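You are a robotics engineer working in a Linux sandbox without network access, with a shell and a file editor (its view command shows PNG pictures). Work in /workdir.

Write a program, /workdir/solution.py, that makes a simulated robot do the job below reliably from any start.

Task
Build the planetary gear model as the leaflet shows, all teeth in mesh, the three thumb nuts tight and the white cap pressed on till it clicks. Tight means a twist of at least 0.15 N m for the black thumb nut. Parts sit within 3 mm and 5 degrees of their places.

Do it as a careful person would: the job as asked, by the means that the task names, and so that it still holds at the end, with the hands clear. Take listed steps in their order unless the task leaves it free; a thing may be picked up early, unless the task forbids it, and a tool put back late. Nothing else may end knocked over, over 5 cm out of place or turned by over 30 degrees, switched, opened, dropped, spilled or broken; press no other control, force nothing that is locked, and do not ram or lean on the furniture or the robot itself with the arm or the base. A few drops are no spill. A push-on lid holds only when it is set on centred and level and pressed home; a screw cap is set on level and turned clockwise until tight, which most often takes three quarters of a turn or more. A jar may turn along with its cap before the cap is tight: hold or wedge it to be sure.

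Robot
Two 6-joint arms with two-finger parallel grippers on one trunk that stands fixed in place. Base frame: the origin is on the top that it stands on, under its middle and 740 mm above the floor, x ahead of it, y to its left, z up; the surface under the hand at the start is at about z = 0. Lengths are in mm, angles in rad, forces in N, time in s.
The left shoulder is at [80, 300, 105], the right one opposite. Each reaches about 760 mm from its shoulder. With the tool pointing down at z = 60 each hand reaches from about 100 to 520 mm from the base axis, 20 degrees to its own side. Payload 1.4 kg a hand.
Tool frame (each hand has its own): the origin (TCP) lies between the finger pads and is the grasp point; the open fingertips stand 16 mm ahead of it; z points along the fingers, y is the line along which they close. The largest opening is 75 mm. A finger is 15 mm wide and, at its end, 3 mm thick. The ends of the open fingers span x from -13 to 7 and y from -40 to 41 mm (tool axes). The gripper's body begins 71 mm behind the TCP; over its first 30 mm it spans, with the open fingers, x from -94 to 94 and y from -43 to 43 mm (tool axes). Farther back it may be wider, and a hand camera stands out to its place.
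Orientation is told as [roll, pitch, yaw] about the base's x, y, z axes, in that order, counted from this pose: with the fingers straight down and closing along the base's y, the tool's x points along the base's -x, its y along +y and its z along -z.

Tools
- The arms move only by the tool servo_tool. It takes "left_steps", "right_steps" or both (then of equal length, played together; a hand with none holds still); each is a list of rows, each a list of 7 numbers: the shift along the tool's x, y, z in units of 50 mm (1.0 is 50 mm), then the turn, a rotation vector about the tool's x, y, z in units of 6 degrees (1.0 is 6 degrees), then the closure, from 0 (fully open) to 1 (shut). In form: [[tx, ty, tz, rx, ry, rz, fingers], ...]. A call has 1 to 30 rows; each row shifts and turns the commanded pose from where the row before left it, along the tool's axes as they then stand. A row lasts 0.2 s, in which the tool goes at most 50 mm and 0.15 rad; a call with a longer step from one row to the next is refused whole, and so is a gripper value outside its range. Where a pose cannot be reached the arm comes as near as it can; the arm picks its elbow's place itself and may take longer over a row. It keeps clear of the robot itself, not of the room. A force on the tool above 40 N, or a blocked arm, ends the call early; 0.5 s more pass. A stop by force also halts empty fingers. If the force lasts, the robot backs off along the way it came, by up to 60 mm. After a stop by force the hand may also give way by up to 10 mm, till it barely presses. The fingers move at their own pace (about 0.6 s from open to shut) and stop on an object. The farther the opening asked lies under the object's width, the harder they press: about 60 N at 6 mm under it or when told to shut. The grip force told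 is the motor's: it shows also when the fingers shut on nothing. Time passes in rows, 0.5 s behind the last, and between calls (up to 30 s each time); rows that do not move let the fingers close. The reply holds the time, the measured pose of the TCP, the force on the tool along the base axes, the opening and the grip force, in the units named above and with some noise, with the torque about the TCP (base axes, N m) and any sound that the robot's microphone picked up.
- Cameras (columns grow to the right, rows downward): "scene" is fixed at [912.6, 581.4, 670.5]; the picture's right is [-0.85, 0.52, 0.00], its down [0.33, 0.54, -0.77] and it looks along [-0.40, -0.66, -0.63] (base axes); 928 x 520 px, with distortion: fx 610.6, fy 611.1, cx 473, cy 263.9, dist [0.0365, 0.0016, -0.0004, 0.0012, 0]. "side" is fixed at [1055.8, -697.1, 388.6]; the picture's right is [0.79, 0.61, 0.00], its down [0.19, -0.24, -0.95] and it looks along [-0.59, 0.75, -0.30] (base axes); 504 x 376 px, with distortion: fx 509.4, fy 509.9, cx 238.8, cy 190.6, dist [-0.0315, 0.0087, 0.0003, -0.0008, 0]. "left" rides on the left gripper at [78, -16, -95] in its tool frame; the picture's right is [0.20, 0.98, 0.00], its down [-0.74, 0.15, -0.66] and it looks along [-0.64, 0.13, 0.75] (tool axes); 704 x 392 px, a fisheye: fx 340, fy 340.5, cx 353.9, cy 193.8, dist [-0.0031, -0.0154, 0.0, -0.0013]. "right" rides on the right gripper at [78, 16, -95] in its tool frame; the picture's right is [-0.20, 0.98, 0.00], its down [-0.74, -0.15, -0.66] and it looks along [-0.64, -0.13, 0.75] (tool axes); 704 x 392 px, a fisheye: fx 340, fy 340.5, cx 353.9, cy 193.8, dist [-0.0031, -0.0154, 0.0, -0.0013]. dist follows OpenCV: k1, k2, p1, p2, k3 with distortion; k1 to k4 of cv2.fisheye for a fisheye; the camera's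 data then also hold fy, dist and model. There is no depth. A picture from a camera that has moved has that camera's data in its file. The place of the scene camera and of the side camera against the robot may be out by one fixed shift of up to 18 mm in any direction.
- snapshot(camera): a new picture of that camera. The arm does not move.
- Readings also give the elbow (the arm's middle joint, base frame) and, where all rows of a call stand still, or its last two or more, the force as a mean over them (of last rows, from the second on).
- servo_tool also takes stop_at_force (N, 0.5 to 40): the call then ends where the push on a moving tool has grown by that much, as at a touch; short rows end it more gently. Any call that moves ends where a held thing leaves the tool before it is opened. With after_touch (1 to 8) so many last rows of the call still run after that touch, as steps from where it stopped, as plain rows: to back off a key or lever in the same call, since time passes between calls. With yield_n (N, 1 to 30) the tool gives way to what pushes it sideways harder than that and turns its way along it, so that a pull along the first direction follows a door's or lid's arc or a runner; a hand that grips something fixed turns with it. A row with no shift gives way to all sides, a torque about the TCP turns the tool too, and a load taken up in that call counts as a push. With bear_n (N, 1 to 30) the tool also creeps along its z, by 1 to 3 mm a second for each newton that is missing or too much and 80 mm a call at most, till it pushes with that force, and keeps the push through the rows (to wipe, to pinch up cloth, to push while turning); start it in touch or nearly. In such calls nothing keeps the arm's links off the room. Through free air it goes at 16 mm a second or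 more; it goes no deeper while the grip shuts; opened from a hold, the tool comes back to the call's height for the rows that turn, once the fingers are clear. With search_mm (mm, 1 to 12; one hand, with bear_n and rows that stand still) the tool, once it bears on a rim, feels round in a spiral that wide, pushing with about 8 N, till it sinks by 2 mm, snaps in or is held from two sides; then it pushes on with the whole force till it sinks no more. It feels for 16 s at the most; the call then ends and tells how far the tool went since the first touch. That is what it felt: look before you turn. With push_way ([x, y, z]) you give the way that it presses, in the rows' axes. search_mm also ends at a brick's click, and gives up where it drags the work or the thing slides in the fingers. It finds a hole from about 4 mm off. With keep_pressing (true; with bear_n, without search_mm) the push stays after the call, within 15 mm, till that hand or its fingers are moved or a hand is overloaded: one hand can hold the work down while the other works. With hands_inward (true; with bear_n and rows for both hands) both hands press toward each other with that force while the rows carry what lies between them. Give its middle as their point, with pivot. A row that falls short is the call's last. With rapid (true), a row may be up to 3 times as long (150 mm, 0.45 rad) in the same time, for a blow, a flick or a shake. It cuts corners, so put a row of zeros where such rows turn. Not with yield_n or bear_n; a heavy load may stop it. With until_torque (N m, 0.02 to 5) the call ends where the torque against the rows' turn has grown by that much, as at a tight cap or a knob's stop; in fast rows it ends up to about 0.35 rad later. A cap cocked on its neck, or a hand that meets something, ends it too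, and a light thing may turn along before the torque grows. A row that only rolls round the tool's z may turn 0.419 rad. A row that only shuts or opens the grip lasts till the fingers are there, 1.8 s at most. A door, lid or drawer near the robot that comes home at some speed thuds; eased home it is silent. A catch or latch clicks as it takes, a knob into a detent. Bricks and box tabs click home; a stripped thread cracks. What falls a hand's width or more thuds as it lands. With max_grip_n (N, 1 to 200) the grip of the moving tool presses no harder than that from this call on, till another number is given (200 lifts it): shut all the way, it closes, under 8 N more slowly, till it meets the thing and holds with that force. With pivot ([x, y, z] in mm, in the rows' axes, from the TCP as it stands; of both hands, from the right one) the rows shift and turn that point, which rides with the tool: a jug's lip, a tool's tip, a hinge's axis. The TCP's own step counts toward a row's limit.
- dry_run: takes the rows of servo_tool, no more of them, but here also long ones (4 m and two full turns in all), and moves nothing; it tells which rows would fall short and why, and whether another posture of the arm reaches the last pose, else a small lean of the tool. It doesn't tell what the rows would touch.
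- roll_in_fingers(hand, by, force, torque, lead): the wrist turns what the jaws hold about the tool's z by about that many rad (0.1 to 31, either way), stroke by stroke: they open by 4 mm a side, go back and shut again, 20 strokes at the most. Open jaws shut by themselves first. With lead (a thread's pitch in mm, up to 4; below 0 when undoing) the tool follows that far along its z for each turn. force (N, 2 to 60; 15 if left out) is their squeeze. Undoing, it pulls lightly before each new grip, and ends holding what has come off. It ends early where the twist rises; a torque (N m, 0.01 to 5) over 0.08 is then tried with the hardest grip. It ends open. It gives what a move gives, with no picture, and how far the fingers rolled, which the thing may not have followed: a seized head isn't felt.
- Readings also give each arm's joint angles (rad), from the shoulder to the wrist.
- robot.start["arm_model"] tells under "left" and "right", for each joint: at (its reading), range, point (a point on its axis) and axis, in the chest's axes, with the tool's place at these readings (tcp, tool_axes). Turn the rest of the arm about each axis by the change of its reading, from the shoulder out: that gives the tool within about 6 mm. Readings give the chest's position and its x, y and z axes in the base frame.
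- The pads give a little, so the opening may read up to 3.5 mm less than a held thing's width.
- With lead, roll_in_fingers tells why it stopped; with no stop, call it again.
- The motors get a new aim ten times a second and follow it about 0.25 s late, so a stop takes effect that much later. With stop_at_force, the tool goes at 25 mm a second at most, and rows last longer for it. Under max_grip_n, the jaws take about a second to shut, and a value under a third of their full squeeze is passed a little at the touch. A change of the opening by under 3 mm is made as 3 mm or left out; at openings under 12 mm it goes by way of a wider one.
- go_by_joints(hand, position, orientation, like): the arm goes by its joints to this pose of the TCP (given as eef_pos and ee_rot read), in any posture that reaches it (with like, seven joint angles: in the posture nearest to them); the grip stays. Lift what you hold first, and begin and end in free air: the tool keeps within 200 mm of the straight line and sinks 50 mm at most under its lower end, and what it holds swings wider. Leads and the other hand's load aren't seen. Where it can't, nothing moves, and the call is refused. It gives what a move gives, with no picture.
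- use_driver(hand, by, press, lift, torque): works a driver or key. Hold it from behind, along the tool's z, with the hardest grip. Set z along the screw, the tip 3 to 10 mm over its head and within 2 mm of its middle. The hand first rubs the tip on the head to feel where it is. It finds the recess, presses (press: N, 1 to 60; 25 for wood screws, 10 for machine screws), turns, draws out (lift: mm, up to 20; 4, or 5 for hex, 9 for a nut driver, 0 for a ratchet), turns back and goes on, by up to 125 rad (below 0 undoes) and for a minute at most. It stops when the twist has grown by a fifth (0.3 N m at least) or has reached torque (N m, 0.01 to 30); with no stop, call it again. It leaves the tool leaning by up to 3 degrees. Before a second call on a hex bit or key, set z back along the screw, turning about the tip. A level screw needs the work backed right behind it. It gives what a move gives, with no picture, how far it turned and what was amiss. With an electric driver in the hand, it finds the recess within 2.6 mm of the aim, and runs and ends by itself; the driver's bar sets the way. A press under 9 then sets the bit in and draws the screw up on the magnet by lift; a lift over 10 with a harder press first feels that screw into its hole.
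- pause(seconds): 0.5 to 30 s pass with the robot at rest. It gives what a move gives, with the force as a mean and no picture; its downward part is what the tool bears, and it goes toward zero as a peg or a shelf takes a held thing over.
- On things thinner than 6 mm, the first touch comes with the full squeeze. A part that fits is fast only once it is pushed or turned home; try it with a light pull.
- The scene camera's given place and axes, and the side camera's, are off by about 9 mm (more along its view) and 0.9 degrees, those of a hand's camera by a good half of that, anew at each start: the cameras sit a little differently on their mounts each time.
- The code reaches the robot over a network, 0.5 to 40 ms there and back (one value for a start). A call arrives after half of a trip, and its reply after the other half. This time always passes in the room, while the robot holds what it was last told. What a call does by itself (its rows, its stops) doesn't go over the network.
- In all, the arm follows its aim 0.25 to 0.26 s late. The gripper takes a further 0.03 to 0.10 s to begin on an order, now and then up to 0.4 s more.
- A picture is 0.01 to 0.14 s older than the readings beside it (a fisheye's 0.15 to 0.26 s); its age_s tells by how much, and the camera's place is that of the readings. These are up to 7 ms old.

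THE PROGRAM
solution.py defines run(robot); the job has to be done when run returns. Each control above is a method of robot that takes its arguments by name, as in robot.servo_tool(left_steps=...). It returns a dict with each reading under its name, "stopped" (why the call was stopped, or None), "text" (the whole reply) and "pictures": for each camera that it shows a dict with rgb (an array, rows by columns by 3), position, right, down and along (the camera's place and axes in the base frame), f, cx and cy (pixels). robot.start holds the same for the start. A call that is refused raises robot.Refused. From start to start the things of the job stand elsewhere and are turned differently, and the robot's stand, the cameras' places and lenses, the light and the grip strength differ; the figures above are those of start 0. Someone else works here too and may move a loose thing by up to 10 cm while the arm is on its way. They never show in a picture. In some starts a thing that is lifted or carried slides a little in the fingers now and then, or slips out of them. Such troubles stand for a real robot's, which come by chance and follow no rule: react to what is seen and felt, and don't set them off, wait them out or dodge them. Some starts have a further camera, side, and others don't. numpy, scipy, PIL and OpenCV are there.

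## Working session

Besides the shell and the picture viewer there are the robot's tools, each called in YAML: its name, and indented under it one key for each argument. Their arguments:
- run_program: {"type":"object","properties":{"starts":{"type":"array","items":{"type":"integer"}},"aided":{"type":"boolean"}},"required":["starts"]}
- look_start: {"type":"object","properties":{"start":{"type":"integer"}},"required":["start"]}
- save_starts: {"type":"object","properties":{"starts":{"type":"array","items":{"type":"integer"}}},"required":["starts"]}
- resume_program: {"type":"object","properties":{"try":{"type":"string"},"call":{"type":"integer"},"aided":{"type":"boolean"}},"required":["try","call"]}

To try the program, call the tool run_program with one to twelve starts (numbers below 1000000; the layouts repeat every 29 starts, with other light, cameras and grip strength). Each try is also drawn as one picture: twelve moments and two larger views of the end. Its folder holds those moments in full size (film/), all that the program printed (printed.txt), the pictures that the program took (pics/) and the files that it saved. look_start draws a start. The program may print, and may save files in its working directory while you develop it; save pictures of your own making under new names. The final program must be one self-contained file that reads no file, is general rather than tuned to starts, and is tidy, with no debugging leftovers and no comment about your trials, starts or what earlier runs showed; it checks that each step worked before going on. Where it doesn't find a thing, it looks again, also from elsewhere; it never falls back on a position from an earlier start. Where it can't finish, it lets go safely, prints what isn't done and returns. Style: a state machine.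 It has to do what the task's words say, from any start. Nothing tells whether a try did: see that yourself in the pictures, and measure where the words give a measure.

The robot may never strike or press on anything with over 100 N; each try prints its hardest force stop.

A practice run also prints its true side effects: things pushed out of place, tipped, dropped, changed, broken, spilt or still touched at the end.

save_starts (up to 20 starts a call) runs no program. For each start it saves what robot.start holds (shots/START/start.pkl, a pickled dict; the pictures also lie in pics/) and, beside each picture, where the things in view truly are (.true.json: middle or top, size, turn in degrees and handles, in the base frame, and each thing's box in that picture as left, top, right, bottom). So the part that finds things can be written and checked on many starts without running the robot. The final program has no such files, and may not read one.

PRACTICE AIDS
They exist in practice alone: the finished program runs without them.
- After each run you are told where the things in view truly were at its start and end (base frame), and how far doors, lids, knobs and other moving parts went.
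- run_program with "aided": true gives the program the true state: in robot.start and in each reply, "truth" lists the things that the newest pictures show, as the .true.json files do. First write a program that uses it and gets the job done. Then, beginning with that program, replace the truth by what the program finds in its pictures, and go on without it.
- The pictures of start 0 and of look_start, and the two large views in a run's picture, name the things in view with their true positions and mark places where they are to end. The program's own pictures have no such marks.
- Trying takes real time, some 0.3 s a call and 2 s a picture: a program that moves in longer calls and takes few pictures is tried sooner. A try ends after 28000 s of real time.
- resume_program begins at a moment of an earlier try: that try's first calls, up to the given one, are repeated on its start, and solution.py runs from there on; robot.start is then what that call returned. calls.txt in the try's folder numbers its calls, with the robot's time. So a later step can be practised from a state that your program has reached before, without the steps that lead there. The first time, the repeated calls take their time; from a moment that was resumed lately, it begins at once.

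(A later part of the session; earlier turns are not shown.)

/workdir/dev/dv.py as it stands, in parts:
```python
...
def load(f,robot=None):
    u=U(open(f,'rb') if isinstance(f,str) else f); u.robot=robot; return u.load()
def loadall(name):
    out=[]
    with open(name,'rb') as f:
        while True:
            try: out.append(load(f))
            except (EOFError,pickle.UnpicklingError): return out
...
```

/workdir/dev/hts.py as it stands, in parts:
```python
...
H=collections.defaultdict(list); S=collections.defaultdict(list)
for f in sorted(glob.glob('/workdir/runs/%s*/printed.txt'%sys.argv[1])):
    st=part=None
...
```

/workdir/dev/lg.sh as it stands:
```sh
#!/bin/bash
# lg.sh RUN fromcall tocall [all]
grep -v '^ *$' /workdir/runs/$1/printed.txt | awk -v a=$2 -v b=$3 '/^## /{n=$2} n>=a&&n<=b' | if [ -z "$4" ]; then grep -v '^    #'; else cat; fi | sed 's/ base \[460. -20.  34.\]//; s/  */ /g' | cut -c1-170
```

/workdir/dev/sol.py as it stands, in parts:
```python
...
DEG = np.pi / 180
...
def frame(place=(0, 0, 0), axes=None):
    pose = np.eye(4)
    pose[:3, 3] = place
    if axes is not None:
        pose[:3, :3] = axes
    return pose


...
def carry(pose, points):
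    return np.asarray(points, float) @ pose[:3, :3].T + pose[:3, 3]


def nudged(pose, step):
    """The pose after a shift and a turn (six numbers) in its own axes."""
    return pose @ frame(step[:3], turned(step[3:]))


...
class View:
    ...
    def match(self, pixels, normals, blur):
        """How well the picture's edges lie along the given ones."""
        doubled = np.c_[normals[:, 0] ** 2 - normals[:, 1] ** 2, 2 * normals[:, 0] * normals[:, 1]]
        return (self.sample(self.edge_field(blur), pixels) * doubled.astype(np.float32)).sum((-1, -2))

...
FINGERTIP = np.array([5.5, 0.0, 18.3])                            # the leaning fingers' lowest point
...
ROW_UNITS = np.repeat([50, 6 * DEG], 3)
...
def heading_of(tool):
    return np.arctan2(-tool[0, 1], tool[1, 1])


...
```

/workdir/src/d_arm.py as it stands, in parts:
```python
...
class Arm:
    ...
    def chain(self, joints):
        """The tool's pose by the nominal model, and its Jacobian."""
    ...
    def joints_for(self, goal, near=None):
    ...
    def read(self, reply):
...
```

run_program:
  starts: [24,25,26,27,28,29,30,31]
  aided: true

```text
start 24: the program ran to its end; ended at 1822 s after 1310 calls; force stops 0; side effects: none; picture: runs/025_start24/film.png
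truly, at the start (base frame, mm): sealed bearing middle [555.0, 125.0, 13.0], turned 90.0 degrees; sealed bearing middle [555.0, -240.0, 13.0], turned 90.0 degrees; sealed bearing middle [555.0, -300.0, 13.0], turned 90.0 degrees; sealed bearing middle [555.0, -360.0, 13.0], turned 90.0 degrees; sun gear middle [375.0, 135.0, 39.0], turned 90.0 degrees; planet gear middle [370.0, -170.0, 18.0], turned 90.0 degrees; planet gear middle [455.0, -170.0, 18.0], turned 90.0 degrees; planet gear middle [540.0, -170.0, 18.0], turned 90.0 degrees; ring gear middle [415.0, -312.0, 19.0], turned 90.0 degrees; planet carrier middle [394.0, 275.0, 20.0], turned 90.0 degrees; hand wheel middle [470.0, 140.0, 16.0], turned 90.0 degrees; black thumb nut middle [555.0, 195.0, 16.0], turned 90.0 degrees; black thumb nut middle [555.0, 255.0, 16.0], turned 90.0 degrees; black thumb nut middle [555.0, 315.0, 16.0], turned 90.0 degrees; shaft cap middle [495.0, 235.0, 16.0], turned 90.0 degrees; gear model base middle [460.0, -20.0, 34.0], turned 90.0 degrees
truly, at the end (base frame, mm): sealed bearing middle [483.0, 20.0, 24.0], turned 75.0 degrees; sealed bearing middle [415.0, -19.0, 24.0], turned 121.0 degrees; sealed bearing middle [483.0, -58.0, 24.0], turned 122.0 degrees; sealed bearing middle [460.0, -19.0, 24.0], turned 133.0 degrees; sun gear middle [460.0, -19.0, 51.0], turned 53.0 degrees; planet gear middle [415.0, -19.0, 30.0], turned 102.0 degrees; planet gear middle [483.0, -58.0, 30.0], turned -159.0 degrees; planet gear middle [483.0, 19.0, 30.0], turned 149.0 degrees; ring gear middle [462.0, -19.0, 29.0], turned 134.0 degrees; planet carrier middle [449.0, -19.0, 42.0], turned 90.0 degrees; hand wheel middle [470.0, 140.0, 16.0], turned 90.0 degrees; black thumb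 nut middle [415.0, -19.0, 52.0], turned 43.0 degrees; black thumb nut middle [483.0, -58.0, 52.0], turned 41.0 degrees; black thumb nut middle [483.0, 20.0, 52.0], turned 43.0 degrees; shaft cap middle [495.0, 235.0, 16.0], turned 90.0 degrees
0.14 0.23 0.  ]
## 1270 take_part thumb nut [ 22.5  -38.97] t=1767 real=4221
    #1273 NUT 0.90/81 [487.08 -56.99  46.05] d[-0.86  0.23 -0.07] [0.1  0.28 0.  ]
    settle False 12 [-2.79  1.56 -9.88] [-0.95 -1.09 -0.05] q2 0.87
take_part: the fingers do not get round the thumb nut
## 1286 recover thumb nut [ 22.5  -38.97] t=1782 real=4232
## 1290 tidy_up thumb nut [ 22.5  -38.97] t=1787 real=4235
    #1293 LEAFLET 1.00/196 [ 315.15 -124.02   -1.55] d[-0.7  -0.15 -1.55] [ 0.17 -1.48 -0.  ]
    #1295 LEAFLET 1.00/196 [ 315.14 -124.03   -1.58] d[-0.71 -0.17 -1.58] [ 0.16 -1.48  0.01]
    settle False 4 [ -3.36   8.06 -10.39] [-2.06 -1.62 -0.45] q2 1.52
    # grip 2.9 33.2
    #1303 LEAFLET 1.00/201 [ 319.08 -123.96   -1.57] d[ 3.23 -0.16 -1.57] [ 0.17 -0.95 -1.07]
    #1309 LEAFLET 1.00/218 [300.38 -13.98  -1.63] d[-10.21   2.08  -1.63] [ 0.25 -1.53 -1.85]
## 1310 report thumb nut [ 22.5  -38.97] t=1822 real=4266
Not done: thumb nut, hand wheel, white cap.
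END call 1310 t=1822 real=4266

start 25: the program ran to its end; ended at 2137 s after 1564 calls; force stops 1, the hardest at 40 N; side effects: none; picture: runs/025_start25/film.png
truly, at the start (base frame, mm): sealed bearing middle [555.0, 125.0, 13.0], turned 90.0 degrees; sealed bearing middle [555.0, -240.0, 13.0], turned 90.0 degrees; sealed bearing middle [555.0, -300.0, 13.0], turned 90.0 degrees; sealed bearing middle [555.0, -360.0, 13.0], turned 90.0 degrees; sun gear middle [375.0, 135.0, 39.0], turned 90.0 degrees; planet gear middle [370.0, -170.0, 18.0], turned 90.0 degrees; planet gear middle [455.0, -170.0, 18.0], turned 90.0 degrees; planet gear middle [540.0, -170.0, 18.0], turned 90.0 degrees; ring gear middle [415.0, -312.0, 19.0], turned 90.0 degrees; planet carrier middle [394.0, 275.0, 20.0], turned 90.0 degrees; hand wheel middle [470.0, 140.0, 16.0], turned 90.0 degrees; black thumb nut middle [555.0, 195.0, 16.0], turned 90.0 degrees; black thumb nut middle [555.0, 255.0, 16.0], turned 90.0 degrees; black thumb nut middle [555.0, 315.0, 16.0], turned 90.0 degrees; shaft cap middle [495.0, 235.0, 16.0], turned 90.0 degrees; gear model base middle [460.0, -20.0, 34.0], turned 90.0 degrees
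truly, at the end (base frame, mm): sealed bearing middle [503.0, 25.0, 24.0], turned 74.0 degrees; sealed bearing middle [478.0, -13.0, 24.0], turned 101.0 degrees; sealed bearing middle [433.0, -11.0, 24.0], turned 126.0 degrees; sealed bearing middle [499.0, -53.0, 24.0], turned 126.0 degrees; sun gear middle [478.0, -12.0, 51.0], turned 38.0 degrees; planet gear middle [433.0, -11.0, 30.0], turned 113.0 degrees; planet gear middle [499.0, -53.0, 30.0], turned -150.0 degrees; planet gear middle [503.0, 25.0, 30.0], turned -177.0 degrees; ring gear middle [479.0, -13.0, 29.0], turned 128.0 degrees; planet carrier middle [467.0, -12.0, 42.0], turned 87.0 degrees; hand wheel middle [478.0, -12.0, 66.0], turned 38.0 degrees; black thumb nut middle [502.0, 25.0, 52.0], turned 52.0 degrees; black thumb nut middle [433.0, -11.0, 52.0], turned 37.0 degrees; black thumb nut middle [499.0, -53.0, 52.0], turned 30.0 degrees; shaft cap middle [478.0, -13.0, 80.0], turned 56.0 degrees

    #1548 STACK 0.39/612 [436.21   6.03  21.38] d[7.82 2.68 2.98] [-0.38 -0.77  0.44]
    #1548 STACK 0.74/661 [444.66   9.17  19.27] d[16.32  5.68  0.87] [-0.34 -0.12 -2.67]
   => 1548 released TRUE [0. 0.] z 54.6 yaw 56.0 tilt 0 base [478. -13.  34.]
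    #1548 CAP 0.86/90 [444.43   9.41  73.79] d[ 0.05 -0.11 -0.26] [-0.35 -0.57  0.  ]
## 1548 choose_job white cap [0 0] t=2105 real=5303
## 1548 tidy_up white cap [0 0] t=2105 real=5303
    #1551 LEAFLET 0.98/288 [ 286.93 -129.34    5.45] d[ 6.71 -4.4   5.45] [-0.33 -0.55  0.  ]
    #1553 LEAFLET 0.98/288 [ 286.94 -129.35    5.46] d[ 6.74 -4.42  5.46] [-0.33 -0.55 -0.  ]
    settle True 0 [ 1.58 -1.74  0.23] [-0.38 -0.06 -0.11] q2 1.49
    # grip 3.0 36.3
    #1557 LEAFLET 0.98/288 [ 289.03 -129.42    5.8 ] d[ 8.82 -4.56  5.8 ] [-0.28 -0.23 -0.46]
    #1563 LEAFLET 0.93/288 [277.03  -3.4    5.46] d[ 1.49 -1.69  5.46] [-0.32 -0.68 -1.34]
## 1564 report white cap [0 0] t=2137 real=5342
The model is built.
END call 1564 t=2137 real=5342

start 26: the program ran to its end; ended at 1931 s after 1354 calls; force stops 0; side effects: none; picture: runs/025_start26/film.png
truly, at the start (base frame, mm): sealed bearing middle [555.0, 125.0, 13.0], turned 90.0 degrees; sealed bearing middle [555.0, -240.0, 13.0], turned 90.0 degrees; sealed bearing middle [555.0, -300.0, 13.0], turned 90.0 degrees; sealed bearing middle [555.0, -360.0, 13.0], turned 90.0 degrees; sun gear middle [375.0, 135.0, 39.0], turned 90.0 degrees; planet gear middle [370.0, -170.0, 18.0], turned 90.0 degrees; planet gear middle [455.0, -170.0, 18.0], turned 90.0 degrees; planet gear middle [540.0, -170.0, 18.0], turned 90.0 degrees; ring gear middle [415.0, -312.0, 19.0], turned 90.0 degrees; planet carrier middle [394.0, 275.0, 20.0], turned 90.0 degrees; hand wheel middle [470.0, 140.0, 16.0], turned 90.0 degrees; black thumb nut middle [555.0, 195.0, 16.0], turned 90.0 degrees; black thumb nut middle [555.0, 255.0, 16.0], turned 90.0 degrees; black thumb nut middle [555.0, 315.0, 16.0],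 turned 90.0 degrees; shaft cap middle [495.0, 235.0, 16.0], turned 90.0 degrees; gear model base middle [460.0, -20.0, 34.0], turned 90.0 degrees
truly, at the end (base frame, mm): sealed bearing middle [483.0, 19.0, 24.0], turned 76.0 degrees; sealed bearing middle [461.0, -20.0, 24.0], turned 106.0 degrees; sealed bearing middle [416.0, -20.0, 24.0], turned 131.0 degrees; sealed bearing middle [483.0, -59.0, 24.0], turned 127.0 degrees; sun gear middle [461.0, -20.0, 51.0], turned 61.0 degrees; planet gear middle [415.0, -20.0, 30.0], turned 95.0 degrees; planet gear middle [483.0, -59.0, 30.0], turned 168.0 degrees; planet gear middle [483.0, 19.0, 30.0], turned 143.0 degrees; ring gear middle [461.0, -20.0, 29.0], turned 132.0 degrees; planet carrier middle [450.0, -19.0, 42.0], turned 90.0 degrees; hand wheel middle [461.0, -20.0, 66.0], turned 61.0 degrees; black thumb nut middle [483.0, -59.0, 52.0], turned 46.0 degrees; black thumb nut middle [415.0, -19.0, 52.0], turned 37.0 degrees; black thumb nut middle [483.0, 19.0, 52.0], turned 37.0 degrees; shaft cap middle [461.0, -20.0, 80.0], turned 64.0 degrees
.] z 54.6 yaw 64.0 tilt 0 base [460. -20.  34.]
## 1334 let_go white cap [0 0] t=1896 real=4504
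    #1338 STACK 0.72/646 [467.92 -12.81  18.85] d[ 0.18 -0.6   0.45] [-0.01  0.24  0.53]
   => 1338 released TRUE [1. 0.] z 54.6 yaw 64.0 tilt 0 base [460. -20.  34.]
    #1338 CAP 0.88/91 [468.01 -12.72  73.28] d[-0.04 -0.03 -0.35] [-0.31 -0.65  0.  ]
## 1338 choose_job white cap [0 0] t=1900 real=4511
## 1338 tidy_up white cap [0 0] t=1900 real=4511
    #1341 LEAFLET 1.00/288 [ 313.27 -128.6     1.51] d[1.23 1.13 1.51] [-0.26 -0.65 -0.  ]
    #1343 LEAFLET 1.00/288 [ 313.27 -128.58    1.51] d[1.23 1.15 1.51] [-0.26 -0.65 -0.  ]
    settle True 0 [ 0.21 -0.04 -2.48] [-0.44 -0.19 -0.42] q2 1.58
    # grip 2.6 37.2
    #1347 LEAFLET 0.99/288 [ 314.54 -128.5     1.55] d[2.5  1.24 1.55] [-0.23 -0.47 -0.23]
    #1353 LEAFLET 0.99/288 [306.49 -10.43   1.09] d[-6.22  0.92  1.09] [-0.19 -0.63 -1.62]
## 1354 report white cap [0 0] t=1931 real=4542
The model is built.
END call 1354 t=1931 real=4542

start 27: the program ran to its end; ended at 1933 s after 1411 calls; force stops 0; side effects: none; picture: runs/025_start27/film.png
truly, at the start (base frame, mm): sealed bearing middle [555.0, 125.0, 13.0], turned 90.0 degrees; sealed bearing middle [555.0, -240.0, 13.0], turned 90.0 degrees; sealed bearing middle [555.0, -300.0, 13.0], turned 90.0 degrees; sealed bearing middle [555.0, -360.0, 13.0], turned 90.0 degrees; sun gear middle [375.0, 135.0, 39.0], turned 90.0 degrees; planet gear middle [370.0, -170.0, 18.0], turned 90.0 degrees; planet gear middle [455.0, -170.0, 18.0], turned 90.0 degrees; planet gear middle [540.0, -170.0, 18.0], turned 90.0 degrees; ring gear middle [415.0, -312.0, 19.0], turned 90.0 degrees; planet carrier middle [394.0, 275.0, 20.0], turned 90.0 degrees; hand wheel middle [470.0, 140.0, 16.0], turned 90.0 degrees; black thumb nut middle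 [555.0, 195.0, 16.0], turned 90.0 degrees; black thumb nut middle [555.0, 255.0, 16.0], turned 90.0 degrees; black thumb nut middle [555.0, 315.0, 16.0], turned 90.0 degrees; shaft cap middle [495.0, 235.0, 16.0], turned 90.0 degrees; gear model base middle [460.0, -20.0, 34.0], turned 90.0 degrees
truly, at the end (base frame, mm): sealed bearing middle [483.0, 19.0, 24.0], turned 75.0 degrees; sealed bearing middle [416.0, -20.0, 24.0], turned 121.0 degrees; sealed bearing middle [483.0, -59.0, 24.0], turned 122.0 degrees; sealed bearing middle [461.0, -20.0, 24.0], turned 132.0 degrees; sun gear middle [461.0, -20.0, 51.0], turned 40.0 degrees; planet gear middle [415.0, -19.0, 30.0], turned 115.0 degrees; planet gear middle [483.0, -59.0, 30.0], turned -149.0 degrees; planet gear middle [484.0, 19.0, 30.0], turned 162.0 degrees; ring gear middle [461.0, -20.0, 29.0], turned 138.0 degrees; planet carrier middle [450.0, -20.0, 42.0], turned 90.0 degrees; hand wheel middle [461.0, -20.0, 66.0], turned 100.0 degrees; black thumb nut middle [416.0, -20.0, 52.0], turned 40.0 degrees; black thumb nut middle [483.0, 19.0, 52.0], turned 37.0 degrees; black thumb nut middle [483.0, -59.0, 52.0], turned 31.0 degrees; shaft cap middle [461.0, -20.0, 80.0], turned 61.0 degrees
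.] z 54.6 yaw 61.0 tilt 1 base [461. -20.  34.]
## 1391 let_go white cap [0 0] t=1897 real=4700
    #1395 STACK 0.71/707 [478.49 -20.28  19.  ] d[-0.17 -0.59  0.6 ] [ 0.04  0.42 -0.22]
   => 1395 released TRUE [0. 0.] z 54.6 yaw 61.0 tilt 0 base [461. -20.  34.]
    #1395 CAP 0.87/87 [478.52 -20.26  73.63] d[-0.22 -0.15 -0.15] [ 0.1  -1.08 -0.  ]
## 1395 choose_job white cap [0 0] t=1902 real=4707
## 1395 tidy_up white cap [0 0] t=1902 real=4707
    #1398 LEAFLET 1.00/288 [ 334.82 -118.82    1.77] d[1.95 1.99 1.77] [ 0.07 -0.62 -0.01]
    #1400 LEAFLET 1.00/288 [ 334.71 -118.99    1.69] d[1.73 1.75 1.69] [ 0.09 -0.64 -0.01]
    settle True 0 [-0.01 -0.61 -1.64] [-0.47  0.17 -0.34] q2 1.63
    # grip 2.7 40.7
    #1404 LEAFLET 0.98/288 [ 336.72 -119.69    1.16] d[3.74 1.06 1.16] [ 0.08 -0.62 -0.43]
    #1410 LEAFLET 0.95/288 [320.45 -16.39   2.42] d[-4.09  3.91  2.42] [ 0.14 -0.44 -1.73]
## 1411 report white cap [0 0] t=1933 real=4738
The model is built.
END call 1411 t=1933 real=4738

start 28: the program ran to its end; ended at 1876 s after 1328 calls; force stops 0; side effects: none; picture: runs/025_start28/film.png
truly, at the start (base frame, mm): sealed bearing middle [555.0, 125.0, 13.0], turned 90.0 degrees; sealed bearing middle [555.0, -240.0, 13.0], turned 90.0 degrees; sealed bearing middle [555.0, -300.0, 13.0], turned 90.0 degrees; sealed bearing middle [555.0, -360.0, 13.0], turned 90.0 degrees; sun gear middle [375.0, 135.0, 39.0], turned 90.0 degrees; planet gear middle [370.0, -170.0, 18.0], turned 90.0 degrees; planet gear middle [455.0, -170.0, 18.0], turned 90.0 degrees; planet gear middle [540.0, -170.0, 18.0], turned 90.0 degrees; ring gear middle [415.0, -312.0, 19.0], turned 90.0 degrees; planet carrier middle [394.0, 275.0, 20.0], turned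 90.0 degrees; hand wheel middle [470.0, 140.0, 16.0], turned 90.0 degrees; black thumb nut middle [555.0, 195.0, 16.0], turned 90.0 degrees; black thumb nut middle [555.0, 255.0, 16.0], turned 90.0 degrees; black thumb nut middle [555.0, 315.0, 16.0], turned 90.0 degrees; shaft cap middle [495.0, 235.0, 16.0], turned 90.0 degrees; gear model base middle [460.0, -20.0, 34.0], turned 90.0 degrees
truly, at the end (base frame, mm): sealed bearing middle [483.0, 19.0, 24.0], turned 76.0 degrees; sealed bearing middle [415.0, -20.0, 24.0], turned 123.0 degrees; sealed bearing middle [483.0, -59.0, 24.0], turned 123.0 degrees; sealed bearing middle [460.0, -20.0, 24.0], turned 133.0 degrees; sun gear middle [461.0, -20.0, 51.0], turned -67.0 degrees; planet gear middle [415.0, -20.0, 30.0], turned -160.0 degrees; planet gear middle [483.0, -59.0, 30.0], turned -64.0 degrees; planet gear middle [483.0, 19.0, 30.0], turned -90.0 degrees; ring gear middle [461.0, -20.0, 29.0], turned 167.0 degrees; planet carrier middle [449.0, -19.0, 42.0], turned 90.0 degrees; hand wheel middle [461.0, -20.0, 66.0], turned 53.0 degrees; black thumb nut middle [415.0, -20.0, 52.0], turned 43.0 degrees; black thumb nut middle [483.0, 19.0, 52.0], turned 44.0 degrees; black thumb nut middle [483.0, -59.0, 52.0], turned 13.0 degrees; shaft cap middle [461.0, -20.0, 80.0], turned 61.0 degrees
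.] z 54.6 yaw 61.0 tilt 0 base [460. -20.  34.]
## 1308 let_go white cap [0 0] t=1840 real=4807
    #1312 STACK 0.63/647 [452.14 -42.41  18.43] d[-0.1  -1.36  0.03] [-0.11  0.52  0.21]
   => 1312 released TRUE [1. 0.] z 54.6 yaw 61.0 tilt 0 base [460. -20.  34.]
    #1312 CAP 0.84/89 [452.26 -42.03  72.85] d[-0.35  0.01 -0.36] [-0.34 -0.41  0.  ]
## 1312 choose_job white cap [0 0] t=1844 real=4815
## 1312 tidy_up white cap [0 0] t=1844 real=4815
    #1315 LEAFLET 1.00/288 [ 308.95 -117.87    6.98] d[5.61 5.59 6.98] [ 0.53 -0.67  0.  ]
    #1317 LEAFLET 1.00/288 [ 308.97 -117.87    6.99] d[5.61 5.58 6.99] [ 0.53 -0.67 -0.  ]
    settle True 0 [ 0.89 -1.46 -0.65] [-0.52  0.04 -0.23] q2 1.68
    # grip 2.7 32.4
    #1321 LEAFLET 0.99/288 [ 310.1  -117.96    7.18] d[6.73 5.47 7.18] [ 0.59 -0.64 -0.31]
    #1327 LEAFLET 0.86/288 [295.23 -33.78   7.95] d[-1.12  5.55  7.95] [ 0.62 -0.46 -2.2 ]
## 1328 report white cap [0 0] t=1876 real=4845
The model is built.
END call 1328 t=1876 real=4845

start 29: the program ran to its end; ended at 1851 s after 1349 calls; force stops 0; side effects: none; picture: runs/025_start29/film.png
truly, at the start (base frame, mm): sealed bearing middle [555.0, 125.0, 13.0], turned 90.0 degrees; sealed bearing middle [555.0, -240.0, 13.0], turned 90.0 degrees; sealed bearing middle [555.0, -300.0, 13.0], turned 90.0 degrees; sealed bearing middle [555.0, -360.0, 13.0], turned 90.0 degrees; sun gear middle [375.0, 135.0, 39.0], turned 90.0 degrees; planet gear middle [370.0, -170.0, 18.0], turned 90.0 degrees; planet gear middle [455.0, -170.0, 18.0], turned 90.0 degrees; planet gear middle [540.0, -170.0, 18.0], turned 90.0 degrees; ring gear middle [415.0, -312.0, 19.0], turned 90.0 degrees; planet carrier middle [394.0, 275.0, 20.0], turned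 90.0 degrees; hand wheel middle [470.0, 140.0, 16.0], turned 90.0 degrees; black thumb nut middle [555.0, 195.0, 16.0], turned 90.0 degrees; black thumb nut middle [555.0, 255.0, 16.0], turned 90.0 degrees; black thumb nut middle [555.0, 315.0, 16.0], turned 90.0 degrees; shaft cap middle [495.0, 235.0, 16.0], turned 90.0 degrees; gear model base middle [460.0, -20.0, 34.0], turned 90.0 degrees
truly, at the end (base frame, mm): sealed bearing middle [484.0, 20.0, 24.0], turned 49.0 degrees; sealed bearing middle [416.0, -19.0, 24.0], turned 120.0 degrees; sealed bearing middle [461.0, -19.0, 24.0], turned 125.0 degrees; sealed bearing middle [483.0, -58.0, 24.0], turned 127.0 degrees; sun gear middle [461.0, -19.0, 51.0], turned 56.0 degrees; planet gear middle [416.0, -19.0, 30.0], turned 99.0 degrees; planet gear middle [484.0, -59.0, 30.0], turned -165.0 degrees; planet gear middle [484.0, 19.0, 30.0], turned 147.0 degrees; ring gear middle [462.0, -19.0, 29.0], turned 133.0 degrees; planet carrier middle [450.0, -19.0, 42.0], turned 90.0 degrees; hand wheel middle [462.0, -19.0, 66.0], turned 56.0 degrees; black thumb nut middle [416.0, -19.0, 52.0], turned 47.0 degrees; black thumb nut middle [483.0, 20.0, 52.0], turned 19.0 degrees; black thumb nut middle [483.0, -58.0, 52.0], turned 33.0 degrees; shaft cap middle [461.0, -20.0, 80.0], turned 63.0 degrees
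1.] z 54.6 yaw 63.0 tilt 0 base [461. -19.  34.]
## 1329 let_go white cap [0 0] t=1816 real=4382
    #1333 STACK 0.67/691 [461.98 -39.67  19.05] d[1.2  0.25 0.65] [-0.    0.26 -0.1 ]
   => 1333 released TRUE [ 0. -1.] z 54.6 yaw 63.0 tilt 0 base [461. -19.  34.]
    #1333 CAP 0.92/87 [461.85 -39.83  73.48] d[-0.15 -0.33 -0.35] [-0.42 -0.67  0.  ]
## 1333 choose_job white cap [0 0] t=1820 real=4389
## 1333 tidy_up white cap [0 0] t=1820 real=4389
    #1336 LEAFLET 1.00/288 [ 314.45 -120.33    3.67] d[3.26 2.98 3.67] [ 0.13 -0.69  0.  ]
    #1338 LEAFLET 1.00/288 [ 314.49 -120.34    3.7 ] d[3.29 2.97 3.7 ] [ 0.12 -0.73  0.01]
    settle True 0 [ 0.48 -1.39 -2.38] [-0.13  0.21 -0.68] q2 1.75
    # grip 2.8 36.5
    #1342 LEAFLET 0.99/288 [ 317.95 -119.69    3.57] d[6.76 3.53 3.57] [ 0.08 -0.65 -0.48]
    #1348 LEAFLET 1.00/288 [302.2  -40.04   3.76] d[-2.82  1.99  3.76] [ 0.14 -0.66 -1.33]
## 1349 report white cap [0 0] t=1851 real=4416
The model is built.
END call 1349 t=1851 real=4416

start 30: the program ran to its end; ended at 1925 s after 1427 calls; force stops 0; side effects: none; picture: runs/025_start30/film.png
truly, at the start (base frame, mm): sealed bearing middle [555.0, 125.0, 13.0], turned 90.0 degrees; sealed bearing middle [555.0, -240.0, 13.0], turned 90.0 degrees; sealed bearing middle [555.0, -300.0, 13.0], turned 90.0 degrees; sealed bearing middle [555.0, -360.0, 13.0], turned 90.0 degrees; sun gear middle [375.0, 135.0, 39.0], turned 90.0 degrees; planet gear middle [370.0, -170.0, 18.0], turned 90.0 degrees; planet gear middle [455.0, -170.0, 18.0], turned 90.0 degrees; planet gear middle [540.0, -170.0, 18.0], turned 90.0 degrees; ring gear middle [415.0, -312.0, 19.0], turned 90.0 degrees; planet carrier middle [394.0, 275.0, 20.0], turned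 90.0 degrees; hand wheel middle [470.0, 140.0, 16.0], turned 90.0 degrees; black thumb nut middle [555.0, 195.0, 16.0], turned 90.0 degrees; black thumb nut middle [555.0, 255.0, 16.0], turned 90.0 degrees; black thumb nut middle [555.0, 315.0, 16.0], turned 90.0 degrees; shaft cap middle [495.0, 235.0, 16.0], turned 90.0 degrees; gear model base middle [460.0, -20.0, 34.0], turned 90.0 degrees
truly, at the end (base frame, mm): sealed bearing middle [482.0, 20.0, 24.0], turned 77.0 degrees; sealed bearing middle [415.0, -19.0, 24.0], turned 121.0 degrees; sealed bearing middle [483.0, -58.0, 24.0], turned 122.0 degrees; sealed bearing middle [460.0, -19.0, 24.0], turned 132.0 degrees; sun gear middle [461.0, -19.0, 51.0], turned 2.0 degrees; planet gear middle [415.0, -19.0, 30.0], turned 131.0 degrees; planet gear middle [483.0, -58.0, 30.0], turned -133.0 degrees; planet gear middle [483.0, 20.0, 30.0], turned -158.0 degrees; ring gear middle [461.0, -19.0, 29.0], turned 144.0 degrees; planet carrier middle [449.0, -19.0, 42.0], turned 90.0 degrees; hand wheel middle [461.0, -19.0, 66.0], turned 63.0 degrees; black thumb nut middle [415.0, -19.0, 52.0], turned 46.0 degrees; black thumb nut middle [483.0, 20.0, 52.0], turned 46.0 degrees; black thumb nut middle [483.0, -58.0, 52.0], turned 33.0 degrees; shaft cap middle [461.0, -19.0, 80.0], turned 62.0 degrees
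z 54.6 yaw 62.0 tilt 0 base [460. -19.  34.]
## 1406 let_go white cap [0 0] t=1889 real=4774
    #1410 STACK 0.72/652 [459.85 -13.04  18.96] d[ 0.17 -0.56  0.56] [-0.07  0.27  0.17]
   => 1410 released TRUE [1. 0.] z 54.6 yaw 62.0 tilt 0 base [460. -19.  34.]
    #1410 CAP 0.88/90 [459.75 -13.    73.63] d[-0.23 -0.21 -0.12] [-0.02 -0.43  0.  ]
## 1410 choose_job white cap [0 0] t=1893 real=4781
## 1410 tidy_up white cap [0 0] t=1893 real=4781
    #1413 LEAFLET 0.99/288 [ 311.54 -120.62    0.11] d[0.09 0.09 0.11] [-0.22 -0.48 -0.  ]
    #1415 LEAFLET 0.99/288 [ 311.53 -120.65    0.11] d[0.07 0.04 0.11] [-0.23 -0.49  0.  ]
    settle True 1 [ 2.67 -1.19 -1.42] [-0.73  0.51 -0.45] q2 1.55
    # grip 2.8 34.7
    #1420 LEAFLET 0.97/288 [ 312.38 -120.77    0.2 ] d[ 0.92 -0.06  0.2 ] [-0.18 -0.37 -0.21]
    #1426 LEAFLET 0.97/288 [296.39 -10.9   -0.08] d[-7.75 -0.91 -0.08] [-0.1  -0.47 -2.29]
## 1427 report white cap [0 0] t=1925 real=4813
The model is built.
END call 1427 t=1925 real=4813

start 31: the program ran to its end; ended at 2182 s after 1711 calls; force stops 0; side effects: pg nut2 is still touched; picture: runs/025_start31/film.png
truly, at the start (base frame, mm): sealed bearing middle [555.0, 125.0, 13.0], turned 90.0 degrees; sealed bearing middle [555.0, -240.0, 13.0], turned 90.0 degrees; sealed bearing middle [555.0, -300.0, 13.0], turned 90.0 degrees; sealed bearing middle [555.0, -360.0, 13.0], turned 90.0 degrees; sun gear middle [375.0, 135.0, 39.0], turned 90.0 degrees; planet gear middle [370.0, -170.0, 18.0], turned 90.0 degrees; planet gear middle [455.0, -170.0, 18.0], turned 90.0 degrees; planet gear middle [540.0, -170.0, 18.0], turned 90.0 degrees; ring gear middle [415.0, -312.0, 19.0], turned 90.0 degrees; planet carrier middle [394.0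, 275.0, 20.0], turned 90.0 degrees; hand wheel middle [470.0, 140.0, 16.0], turned 90.0 degrees; black thumb nut middle [555.0, 195.0, 16.0], turned 90.0 degrees; black thumb nut middle [555.0, 255.0, 16.0], turned 90.0 degrees; black thumb nut middle [555.0, 315.0, 16.0], turned 90.0 degrees; shaft cap middle [495.0, 235.0, 16.0], turned 90.0 degrees; gear model base middle [460.0, -20.0, 34.0], turned 90.0 degrees
truly, at the end (base frame, mm): sealed bearing middle [483.0, 19.0, 24.0], turned 76.0 degrees; sealed bearing middle [416.0, -20.0, 24.0], turned 119.0 degrees; sealed bearing middle [483.0, -59.0, 24.0], turned 122.0 degrees; sealed bearing middle [461.0, -20.0, 24.0], turned 131.0 degrees; sun gear middle [460.0, -19.0, 51.0], turned 26.0 degrees; planet gear middle [416.0, -20.0, 30.0], turned 129.0 degrees; planet gear middle [483.0, -59.0, 30.0], turned 179.0 degrees; planet gear middle [484.0, 19.0, 30.0], turned 175.0 degrees; ring gear middle [462.0, -20.0, 29.0], turned 135.0 degrees; planet carrier middle [449.0, -19.0, 42.0], turned 90.0 degrees; hand wheel middle [471.0, 141.0, 16.0], turned 90.0 degrees; black thumb nut middle [415.0, -20.0, 52.0], turned 37.0 degrees; black thumb nut middle [483.0, 19.0, 52.0], turned 46.0 degrees; black thumb nut middle [483.0, -59.0, 52.0], turned 34.0 degrees; shaft cap middle [496.0, 236.0, 16.0], turned 90.0 degrees; gear model base middle [460.0, -20.0, 34.0], turned 90.0 degrees
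humb nut [ 22.5  -38.97] t=2160 real=6437
    settle True 1 [-0.67  0.01 -0.85] [ 0.49 -0.22  1.03] q2 0.98
    # grip 22.2 58.9
  [1702] stopped in row 11 (left hand): the torque grew by the amount asked; the commanded pose is now the measured one
    twist True 29.0 M [ 0.05  0.09 -0.01] F [0.4 0.9 0.5] 22.2 59.1
   anchor left False [ 0.17 -0.01  0.03  0.04 -1.05  0.01] dt 0.7
    settle True 3 [0.99 0.79 0.23] [-1.24  0.52  1.55] q2 0.97
    # grip 22.6 59.5
lay(self.lead(path), until_torque=torque)
    ~~~~~~~~~^^^^^^^^^^^^^^^^^^^^^^^^^^^^^^^^^^^^^^
  File "/workdir/dev/sol.py", line 666, in play
    self.heed(self.robot.servo_tool(**{f"{self.side}_steps": rows}, **options))
              ~~~~~~~~~~~~~~~~~~~~~^^^^^^^^^^^^^^^^^^^^^^^^^^^^^^^^^^^^^^^^^^^
  File "/workdir/dev/dv.py", line 32, in f
    if time.time()-s.t0>s.budget: raise SystemError('dev budget')
                                  ^^^^^^^^^^^^^^^^^^^^^^^^^^^^^^^
SystemError: dev budget

END call 1711 t=2182 real=6502
```

```bash
cd /workdir; for s in 24 25 26 27 28 29 30 31; do echo "== $s"; grep -v '^ *$' runs/025_start$s/printed.txt | awk '/^## /{n=$2} /^[a-z_]+: |^the |^no |stopped in/{ if ($0 !~ /torque grew/) print n": "$0}' | cut -c1-170; done; cat > dev/dur.py <<'E'
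"""dur.py PREFIX: calls per job"""
import sys,re,glob
for f in sorted(glob.glob('/workdir/runs/%s*/printed.txt'%sys.argv[1])):
    cur=None; out=[]; last=0
    for l in open(f):
        m=re.match(r'## (\d+) (\w+) ?([a-z ]*?) ?(\[.*\])? ?t=',l)
        if m and m.group(2)=='choose_job' and m.group(3) and int(m.group(1))-last>25:
            out.append('%s%d'%(m.group(3).replace('thumb ','').replace('hand ','').replace('white ','')[:3],int(m.group(1))-last)); last=int(m.group(1))
    print(f.split('/')[3][-7:],' '.join(out))
E
python3 dev/dur.py 025
```

```text
== 24
1156: tighten_nut: the thumb nut is not in the fingers
1178: take_part: the fingers do not get round the thumb nut
1201: take_part: the fingers do not get round the thumb nut
1224: take_part: the fingers do not get round the thumb nut
1247: take_part: the fingers do not get round the thumb nut
1270: take_part: the fingers do not get round the thumb nut
== 25
747:   [762] stopped in row 2 (right hand): the force on the tool passed its limit at 40 N (the readings are from after the stop); the commanded pose is now the measured 
747: line_up: the right arm was stopped: stopped in row 2 (right hand): the force on the tool passed its limit at 40 N (the readings are from after the stop); the command
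769: line_up: the right arm cannot reach [389.   6.  96.]
930: carry_part: the carrier does not show in the fingers
935: carry_part: the carrier does not show in the fingers
== 26
== 27
557:   [558] stopped in row 7 (right hand): the held thing left the tool; the commanded pose is now the measured one
557: carry_part: the right arm was stopped: stopped in row 7 (right hand): the held thing left the tool; the commanded pose is now the measured one
765: pass_gate: the carrier does not go on
== 28
450:   [471] stopped in row 10 (right hand): the arm was blocked (hand on something outside); the commanded pose is now the measured one
450:   [476] stopped in row 8 (right hand): the arm was blocked (hand on something outside); the commanded pose is now the measured one
450: push_home: the planet gear does not go home
== 29
== 30
== 31
1029: pass_gate: the planet gear does not go on
1158: let_go: the planet gear does not sit at its place
start24 bea119 bea53 bea61 bea90 sun60 pla88 pla61 pla48 rin47 car118 nut138 nut160
start25 bea109 bea38 bea92 bea82 sun68 pla97 pla57 pla288 rin53 car183 nut133 nut132 nut131 whe43 cap42
start26 bea113 bea50 bea92 bea73 sun78 pla98 pla77 pla110 rin45 car103 nut141 nut131 nut141 whe39 cap47
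start27 bea119 bea45 bea51 bea80 sun60 pla75 pla63 pla49 rin70 car229 nut125 nut141 nut186 whe57 cap45
start28 bea118 bea54 bea57 bea74 sun45 pla159 pla46 pla66 rin46 car157 nut126 nut136 nut136 whe38 cap54
start29 bea168 bea46 bea70 bea112 sun60 pla77 pla76 pla108 rin47 car81 nut136 nut123 nut134 whe41 cap54
start30 bea104 bea34 bea74 bea78 sun54 pla172 pla51 pla59 rin44 car187 nut134 nut153 nut147 whe71 cap48
start31 bea115 bea57 bea53 bea94 sun40 pla76 pla50 pla702 rin62 car81 nut121 nut135
```

```bash
cd /workdir; bash dev/lg.sh 025_start24 1075 1200 all | cut -c1-150 | head -90
```

```text
## 1084 line_up thumb nut [ 22.5 -38.97] t=1472 real=3447
## 1084 push_home thumb nut [ 22.5 -38.97] t=1472 real=3447
 #1089 STACK 0.76/526 [465.84 -16.6 18.93] d[0.05 0.13 0.53] [-0.18 -0.24 0.32]
 #1089 NUT 0.94/54 [487.36 -55.04 51.91] d[ 0.16 -0. -0.08] [-0.31 0.48 0. ]
 => 1089 off [-0.98 0.36 32.78] tip [ 0.91 -0.16] yaw -0.7 F [-2. 1. -1.8] w 22.7 TRUE [-0.5 -0.03] z 32.6 yaw 49.0 tilt 0 base [460. -19. 34.]
## 1089 run_nut_down thumb nut [ 22.5 -38.97] t=1478 real=3476
 settle True 3 [-1.35 0.72 0.77] [-0.04 -0.74 2.44] q2 0.87
 # swing [1.77 1.84 0.68] M 0.12 [-6.5 4.4 0.1] 23.0 14.8
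 # swing [ 1.63 2.45 -0.09] M 0.10 [-9.2 3.9 -0.6] 22.9 14.4
 # swing [1.68 2.46 0.4 ] M 0.10 [-7.3 4.9 0.3] 23.0 15.0
 # swing [1.63 2.83 0.04] M 0.10 [ 0.1 -1.1 0. ] 22.9 15.0
 # swing [1.51 2.87 0.28] M 0.10 [-4.9 2.2 -0.5] 22.9 14.0
 # swing [ 1.59 2.61 -0.54] M 0.10 [-4.3 3.1 -0.1] 23.2 15.0
 # swing [1.55 2.7 0.41] M 0.14 [ 0.3 -1.3 0.7] 22.9 13.5
 # swing [1.69 2.47 0.51] M 0.09 [-9.1 4.9 -1.5] 22.9 14.2
 # swing [1.4 2.14 0.05] M 0.07 [-0.9 -0.3 0.4] 23.0 14.8
 # swing [1.38 2.28 0.2 ] M 0.14 [-7.9 3.8 -0.4] 22.9 13.4
 # swing [ 1.44 2.73 -0.47] M 0.10 [-1.6 0. 0.4] 22.9 15.1
 # swing [1.59 2.79 0.13] M 0.08 [-3.2 0.6 -0.6] 23.0 14.6
 # swing [1.38 2.57 0.56] M 0.10 [-8.1 4.2 -0.4] 22.9 14.1
 # swing [1.41 2.5 0. ] M 0.10 [-1.6 -0.9 -0.4] 22.9 14.8
 # swing [1.44 2.54 0.22] M 0.10 [-2.6 -0.8 -0.4] 23.0 14.4
 # swing [1.63 2.26 0.18] M 0.12 [-6.5 2.4 -0.2] 22.9 13.4
 # swing [1.58 2.19 0.32] M 0.10 [-5.3 3.3 -1. ] 23.0 14.4
 # swing [1.3 2.48 0.43] M 0.11 [-9.5 4. -6.2] 23.0 14.4
 # swing [1.75 2.17 0.33] M 0.11 [-7.7 4.7 -1.3] 22.9 14.0
 # swing [ 1.26 2.39 -0.24] M 0.10 [ 2.4 -3.3 0.3] 23.0 14.6
 # swing [ 1.62 1.95 -0.07] M 0.15 [-6.4 2.5 0.6] 22.9 15.1
 # swing [1.5 2.14 0.06] M 0.11 [-5.9 2.3 0.1] 22.9 11.8
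 # swing [ 1.14 2.05 -0.03] M 0.08 [ 1.2 -1.5 0.7] 23.2 14.5
 # swing [ 1.48 2.36 -0.01] M 0.12 [-9.3 4.8 -1.9] 22.9 14.1
 # swing [1.46 2.56 0.23] M 0.08 [-4.7 2. 0.1] 22.9 14.0
 # swing [ 1.1 3.18 -1.77] M 0.12 [-0.1 -0.8 0.2] 23.0 14.8
 # swing [1.52 2.11 0.35] M 0.08 [-9.2 4.1 -0.6] 22.9 11.0
 # swing [1.43 2.78 0.19] M 0.12 [-4. 0.8 -0.8] 23.0 11.2
 # swing [1.64 2.97 0.31] M 0.11 [-5.9 2.4 -0.9] 23.2 14.5
 # swing [ 1.07 4.07 -0.21] M 0.22 [-7.5 2.8 -0.5] 22.9 13.8
 # swing [ 0.96 2.65 -0.25] M 0.16 [-7.6 4.5 0.3] 22.9 13.0
## 1156 tighten_nut thumb nut [ 22.5 -38.97] t=1651 real=4127
 settle False 12 [ -3.18 3.21 -12.8 ] [-1.56 -1.58 -1.87] q2 0.90
 # grip 0.0 42.4
tighten_nut: the thumb nut is not in the fingers
## 1171 recover thumb nut [ 22.5 -38.97] t=1669 real=4144
## 1175 find_part thumb nut [ 22.5 -38.97] t=1674 real=4148
 #1178 STACK 0.64/212 [466.56 -16.7 19.15] d[0.77 0.03 0.75] [-0.28 0.22 0.38]
 #1178 NUT 0.88/80 [488.8 -55.44 45.84] d[0.61 0.31 0.74] [0.1 0.21 0. ]
## 1178 take_part thumb nut [ 22.5 -38.97] t=1677 real=4152
 #1181 NUT 0.88/81 [488.42 -54.91 45.94] d[-0.38 0.53 0.09] [0.14 0.24 0. ]
 settle False 12 [ -2.91 3.65 -17.14] [-1.23 -1.41 0.07] q2 0.84
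take_part: the fingers do not get round the thumb nut
## 1194 recover thumb nut [ 22.5 -38.97] t=1693 real=4164
## 1198 find_part thumb nut [ 22.5 -38.97] t=1698 real=4167
 #1201 STACK 0.68/370 [466.09 -17.13 19.62] d[ 0.31 -0.4 1.22] [-0.29 0.08 0.44]
 #1201 NUT 0.88/81 [488.61 -56.1 45.73] d[ 0.42 -0.35 0.63] [0.13 0.3 0. ]
```

```bash
cd /workdir/dev; cat > tr.py <<'E'
"""tr.py RUN from to : tool path call by call, in the plate frame, with joint steps"""
from dv import *
np.set_printoptions(precision=1,suppress=True,linewidth=200)
run='/workdir/runs/'+sys.argv[1]; a,b=int(sys.argv[2]),int(sys.argv[3])
f=[f for f in sorted(glob.glob(run+'/ck/*')) if int(os.path.basename(f)[:4])<=a][-1]
n,name,B=load(f); arm=B.arm; print(name,n,'breakaway',arm.breakaway*1e3)
base=B.base if B.base is not None else B.plate
for k,nm,kw,e in loadall(run+'/log.pkl'):
    if k<=n or k>b or arm.side+'_eef_pos' not in e: continue
    q=arm.joints; arm.read(e); rows=kw.get(arm.side+'_steps')
    if rows:
        for r in rows: arm.command=nudged(arm.command,np.array(r[:6])*ROW_UNITS)
        aim=arm.joints_for(frame(arm.errors[:3])@arm.command,arm.joints)+arm.errors[3:9]
    if e.get('stopped'): arm.command=arm.chain(arm.joints)[0]
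    if k<a or nm in('pause','snapshot'): continue
    T=inv(base)@arm.tool; P=carry(T,FINGERTIP) if B.held is None or len(sys.argv)>4 else (T@B.held)[:3,3]
    print(k,len(rows or []),P-(*B.job.slot,0),'h%.0f l%.0f'%(heading_of(T)/DEG,np.arccos(-T[2,2])/DEG),'dq',((arm.joints-q)*1e3).round().astype(int),'lag',((aim-arm.joints)*1e3).round().astype(int) if rows else '','F',arm.force.round().astype(int),'w',arm.opening,'STOP' if e.get('stopped') else '')
E
python3 tr.py 025_start24 1152 1196 tip | cut -c1-170
```

```text
run_nut_down 1089 breakaway [[18.4 52.4 38.  27.3 27.4 20.8]
 [18.1 45.4 36.8 28.9 25.8 19.1]]
1152 9 [-2.6  1.3 29.9] h-78 l34 dq [ -161    28   -55    46  -779 -1267] lag [ -8 -20  24 -20 -10 -21] F [-6  2 -1] w 23.2 
1153 9 [-3.1 -0.2 31.1] h-4 l35 dq [ 157  -25   46  -39  775 1264] lag [  3  -7  25 -17  16  12] F [-2  4 -1] w 34.2 
1154 9 [-1.6 -0.9 31.3] h-78 l34 dq [ -153    26   -50    33  -769 -1261] lag [-10 -16  17  -8 -15 -23] F [-8  3  0] w 22.9 
1155 9 [-3.5  0.8 31.1] h-4 l35 dq [ 152  -29   54  -33  769 1262] lag [  3  -4  21 -17  16  11] F [-5  6 -2] w 33.8 
1156 9 [-1.7  1.  31.3] h-78 l34 dq [ -156    30   -58    42  -773 -1263] lag [ -7 -19  23 -17 -11 -23] F [-8  4  0] w 22.9 
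1157 2 [-2.5  0.2 31.4] h-78 l34 dq [2 0 0 0 0 1] lag [ -9 -18  23 -17 -11 -24] F [-2  2 -1] w 33.8 
1158 18 [-0.2 -0.2 41.2] h-16 l36 dq [ 129 -103  164 -163  656 1035] lag [ 4  8  7 -4  9  7] F [-7  6 -3] w 33.8 
1159 2 [-3.8  4.8 29.5] h-16 l33 dq [ -2  26 -15  34   0   0] lag [  2 -22  10 -30   0   0] F [-3  4 -3] w 33.8 
1160 2 [-2.3  2.3 34.8] h-15 l34 dq [ -1   1 -21  12  -1  30] lag [  1  -6  15 -16   1 -10] F [-7  7 -4] w 33.8 
1161 2 [-1.8  0.7 32.7] h-15 l34 dq [  2  10 -11   2   1   0] lag [  0 -11   5  -4   0   0] F [-2  3 -2] w 33.8 
1162 2 [-2.8  1.5 32.1] h-14 l33 dq [ 0  1 -2  7  0  5] lag [ 0 -4 -3 -8  0 -4] F [-3  4 -2] w 33.8 
1163 2 [-2.8  1.4 32.1] h-14 l33 dq [0 0 0 0 0 0] lag [ 0 -4 -4 -2  0  0] F [-3  3 -2] w 33.8 
1164 2 [-2.3  1.1 32.6] h-14 l33 dq [ 0  2 -4  1  0  0] lag [ 0 -5  0 -3  0  0] F [-6  7 -4] w 33.8 
1165 2 [-2.   1.6 32.2] h-15 l33 dq [  0  14 -26  22   0 -10] lag [  1 -17  20 -21   0   3] F [-2  3 -2] w 33.8 
1166 2 [-1.8  0.2 32.2] h-15 l33 dq [  5  15 -28  19  11   0] lag [ -2 -19  24 -20  -4   0] F [-8  7 -4] w 33.8 
1167 2 [-1.9 -1.3 36.3] h-15 l33 dq [  4   2 -19  14   7   0] lag [ -2  -6  14 -13  -1   0] F [-6  6 -3] w 33.8 
1168 2 [-0.  -1.7 42.1] h-14 l34 dq [ -1   0 -20  12   5   9] lag [  1  -5  25 -18  -1  -3] F [-7  7 -3] w 33.8 
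1169 2 [ 0.7 -2.3 43.1] h-14 l34 dq [ 1  0 -2 -2  5  1] lag [-1 -6 18 -9 -4  0] F [-7  7 -4] w 33.8 
1170 2 [ 0.7 -2.6 43.4] h-14 l34 dq [ 0  0 -2  1  0  4] lag [  0  -5  16 -10   0  -1] F [-5  4 -2] w 33.8 
1171 2 [ 0.9 -2.4 43.5] h-14 l34 dq [-1  0  0  0  0  0] lag [  1  -5  16 -10   1  -1] F [-5  5 -2] w 0.0 
1172 2 [ 1.8 -3.5 50.3] h-14 l34 dq [  0   0 -24  17   0   0] lag [  0  -5  19 -16   0   0] F [-5  6 -3] w 0.0 
1173 2 [ 4.7 -6.5 64. ] h-14 l35 dq [  0   1 -48  25   0   0] lag [  0  -6  43 -24   1   0] F [-6  6 -2] w 0.0 
1174 2 [ 4.6 -6.8 64.7] h-14 l36 dq [ 0 -1  0  0  0  0] lag [  0  -4  43 -24   1   0] F [ 1 -2  1] w 34.0 
1175 7 [ 6.  -7.6 95. ] h-14 l37 dq [  -1    2 -114   83    0    0] lag [  1 -33  68 -51   1   0] F [-4  3 -2] w 34.0 
1176 7 [ 2.6 -3.6 89.6] h-40 l32 dq [ -58   29  -55   44 -286 -437] lag [ -2 -35  70 -50  -8 -11] F [ 5 -5  3] w 74.9 
1179 7 [-3.   0.4 39.4] h-41 l29 dq [   0   -9  198 -132   -7  -10] lag [ -4 -46  56 -47  -2  -2] F [ 3 -2  0] w 37.8 
1182 4 [-4.6  1.9 29.1] h-41 l29 dq [  1  -7  51 -37   2   0] lag [ -5 -46  48 -47  -4  -2] F [ 7 -6  2] w 37.8 
1183 2 [-1.4 -0.1 36.9] h-41 l30 dq [ -1   2 -29  12   2   2] lag [ -1  -7  24 -16  -2  -2] F [-8  8 -4] w 37.8 
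1184 2 [ 0.3  0.1 40.2] h-41 l30 dq [ -4   0 -12   7  -6  -4] lag [  2  -5  17 -12   3   2] F [-9  7 -3] w 37.8 
1185 2 [ 1.   0.1 41.3] h-41 l30 dq [ 0  0 -3  1  2  2] lag [  1  -5  15 -10  -1  -2] F [-7  6 -3] w 37.8 
1186 2 [ 1.8 -0.  43.7] h-41 l30 dq [-1  0 -9  5 -2 -3] lag [  2  -5  22 -14   2   2] F [-9  8 -4] w 37.8 
1187 2 [ 2.5  0.2 44.9] h-41 l30 dq [-1  0 -3  2  0  0] lag [  1  -6  22 -14   0   0] F [-2  3 -2] w 37.8 
1188 2 [ 2.2 -0.8 43.5] h-41 l30 dq [ 2  0  5 -7  0  0] lag [-1 -6 15 -6  0  0] F [-5  2 -1] w 37.8 
1189 2 [ 2.  -0.8 43.5] h-41 l30 dq [-1  0 -1  1 -3  1] lag [ 1 -5 16 -9  2 -1] F [-4  4 -2] w 37.8 
1190 2 [ 1.9 -1.  43.4] h-41 l30 dq [ 1  0  0  0  3 -1] lag [ -1  -6  17 -10  -2   1] F [-6  4 -2] w 37.8 
1191 2 [ 1.6 -1.  46.7] h-41 l30 dq [  0   0 -13  13  -1   0] lag [  0  -6  31 -23   0   0] F [-9  7 -4] w 37.8 
1192 2 [ 1.8 -1.  46.5] h-41 l30 dq [ 0  0  2 -2  0  1] lag [  0  -5  22 -14   0  -1] F [-8  6 -4] w 37.8 
1193 2 [ 1.9 -2.  46.5] h-41 l31 dq [ 2  1  0 -3  1  0] lag [ -2  -6  22 -11  -1   0] F [-6  7 -3] w 37.8 
1194 2 [ 1.8 -2.1 47.9] h-41 l31 dq [ 0  0 -5  5  0  0] lag [  0  -5  27 -17   0   0] F [-9  8 -4] w 37.8 
1195 2 [ 3.6 -3.1 56.7] h-41 l31 dq [ -1   0 -32  19   0  -1] lag [  1  -5  26 -19   1   1] F [-9  8 -4] w 37.8 
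1196 2 [ 5.6 -4.8 65.7] h-41 l32 dq [  0   1 -32  16   0   0] lag [  0  -6  27 -16   0   0] F [-5  5 -3] w 37.8 
```

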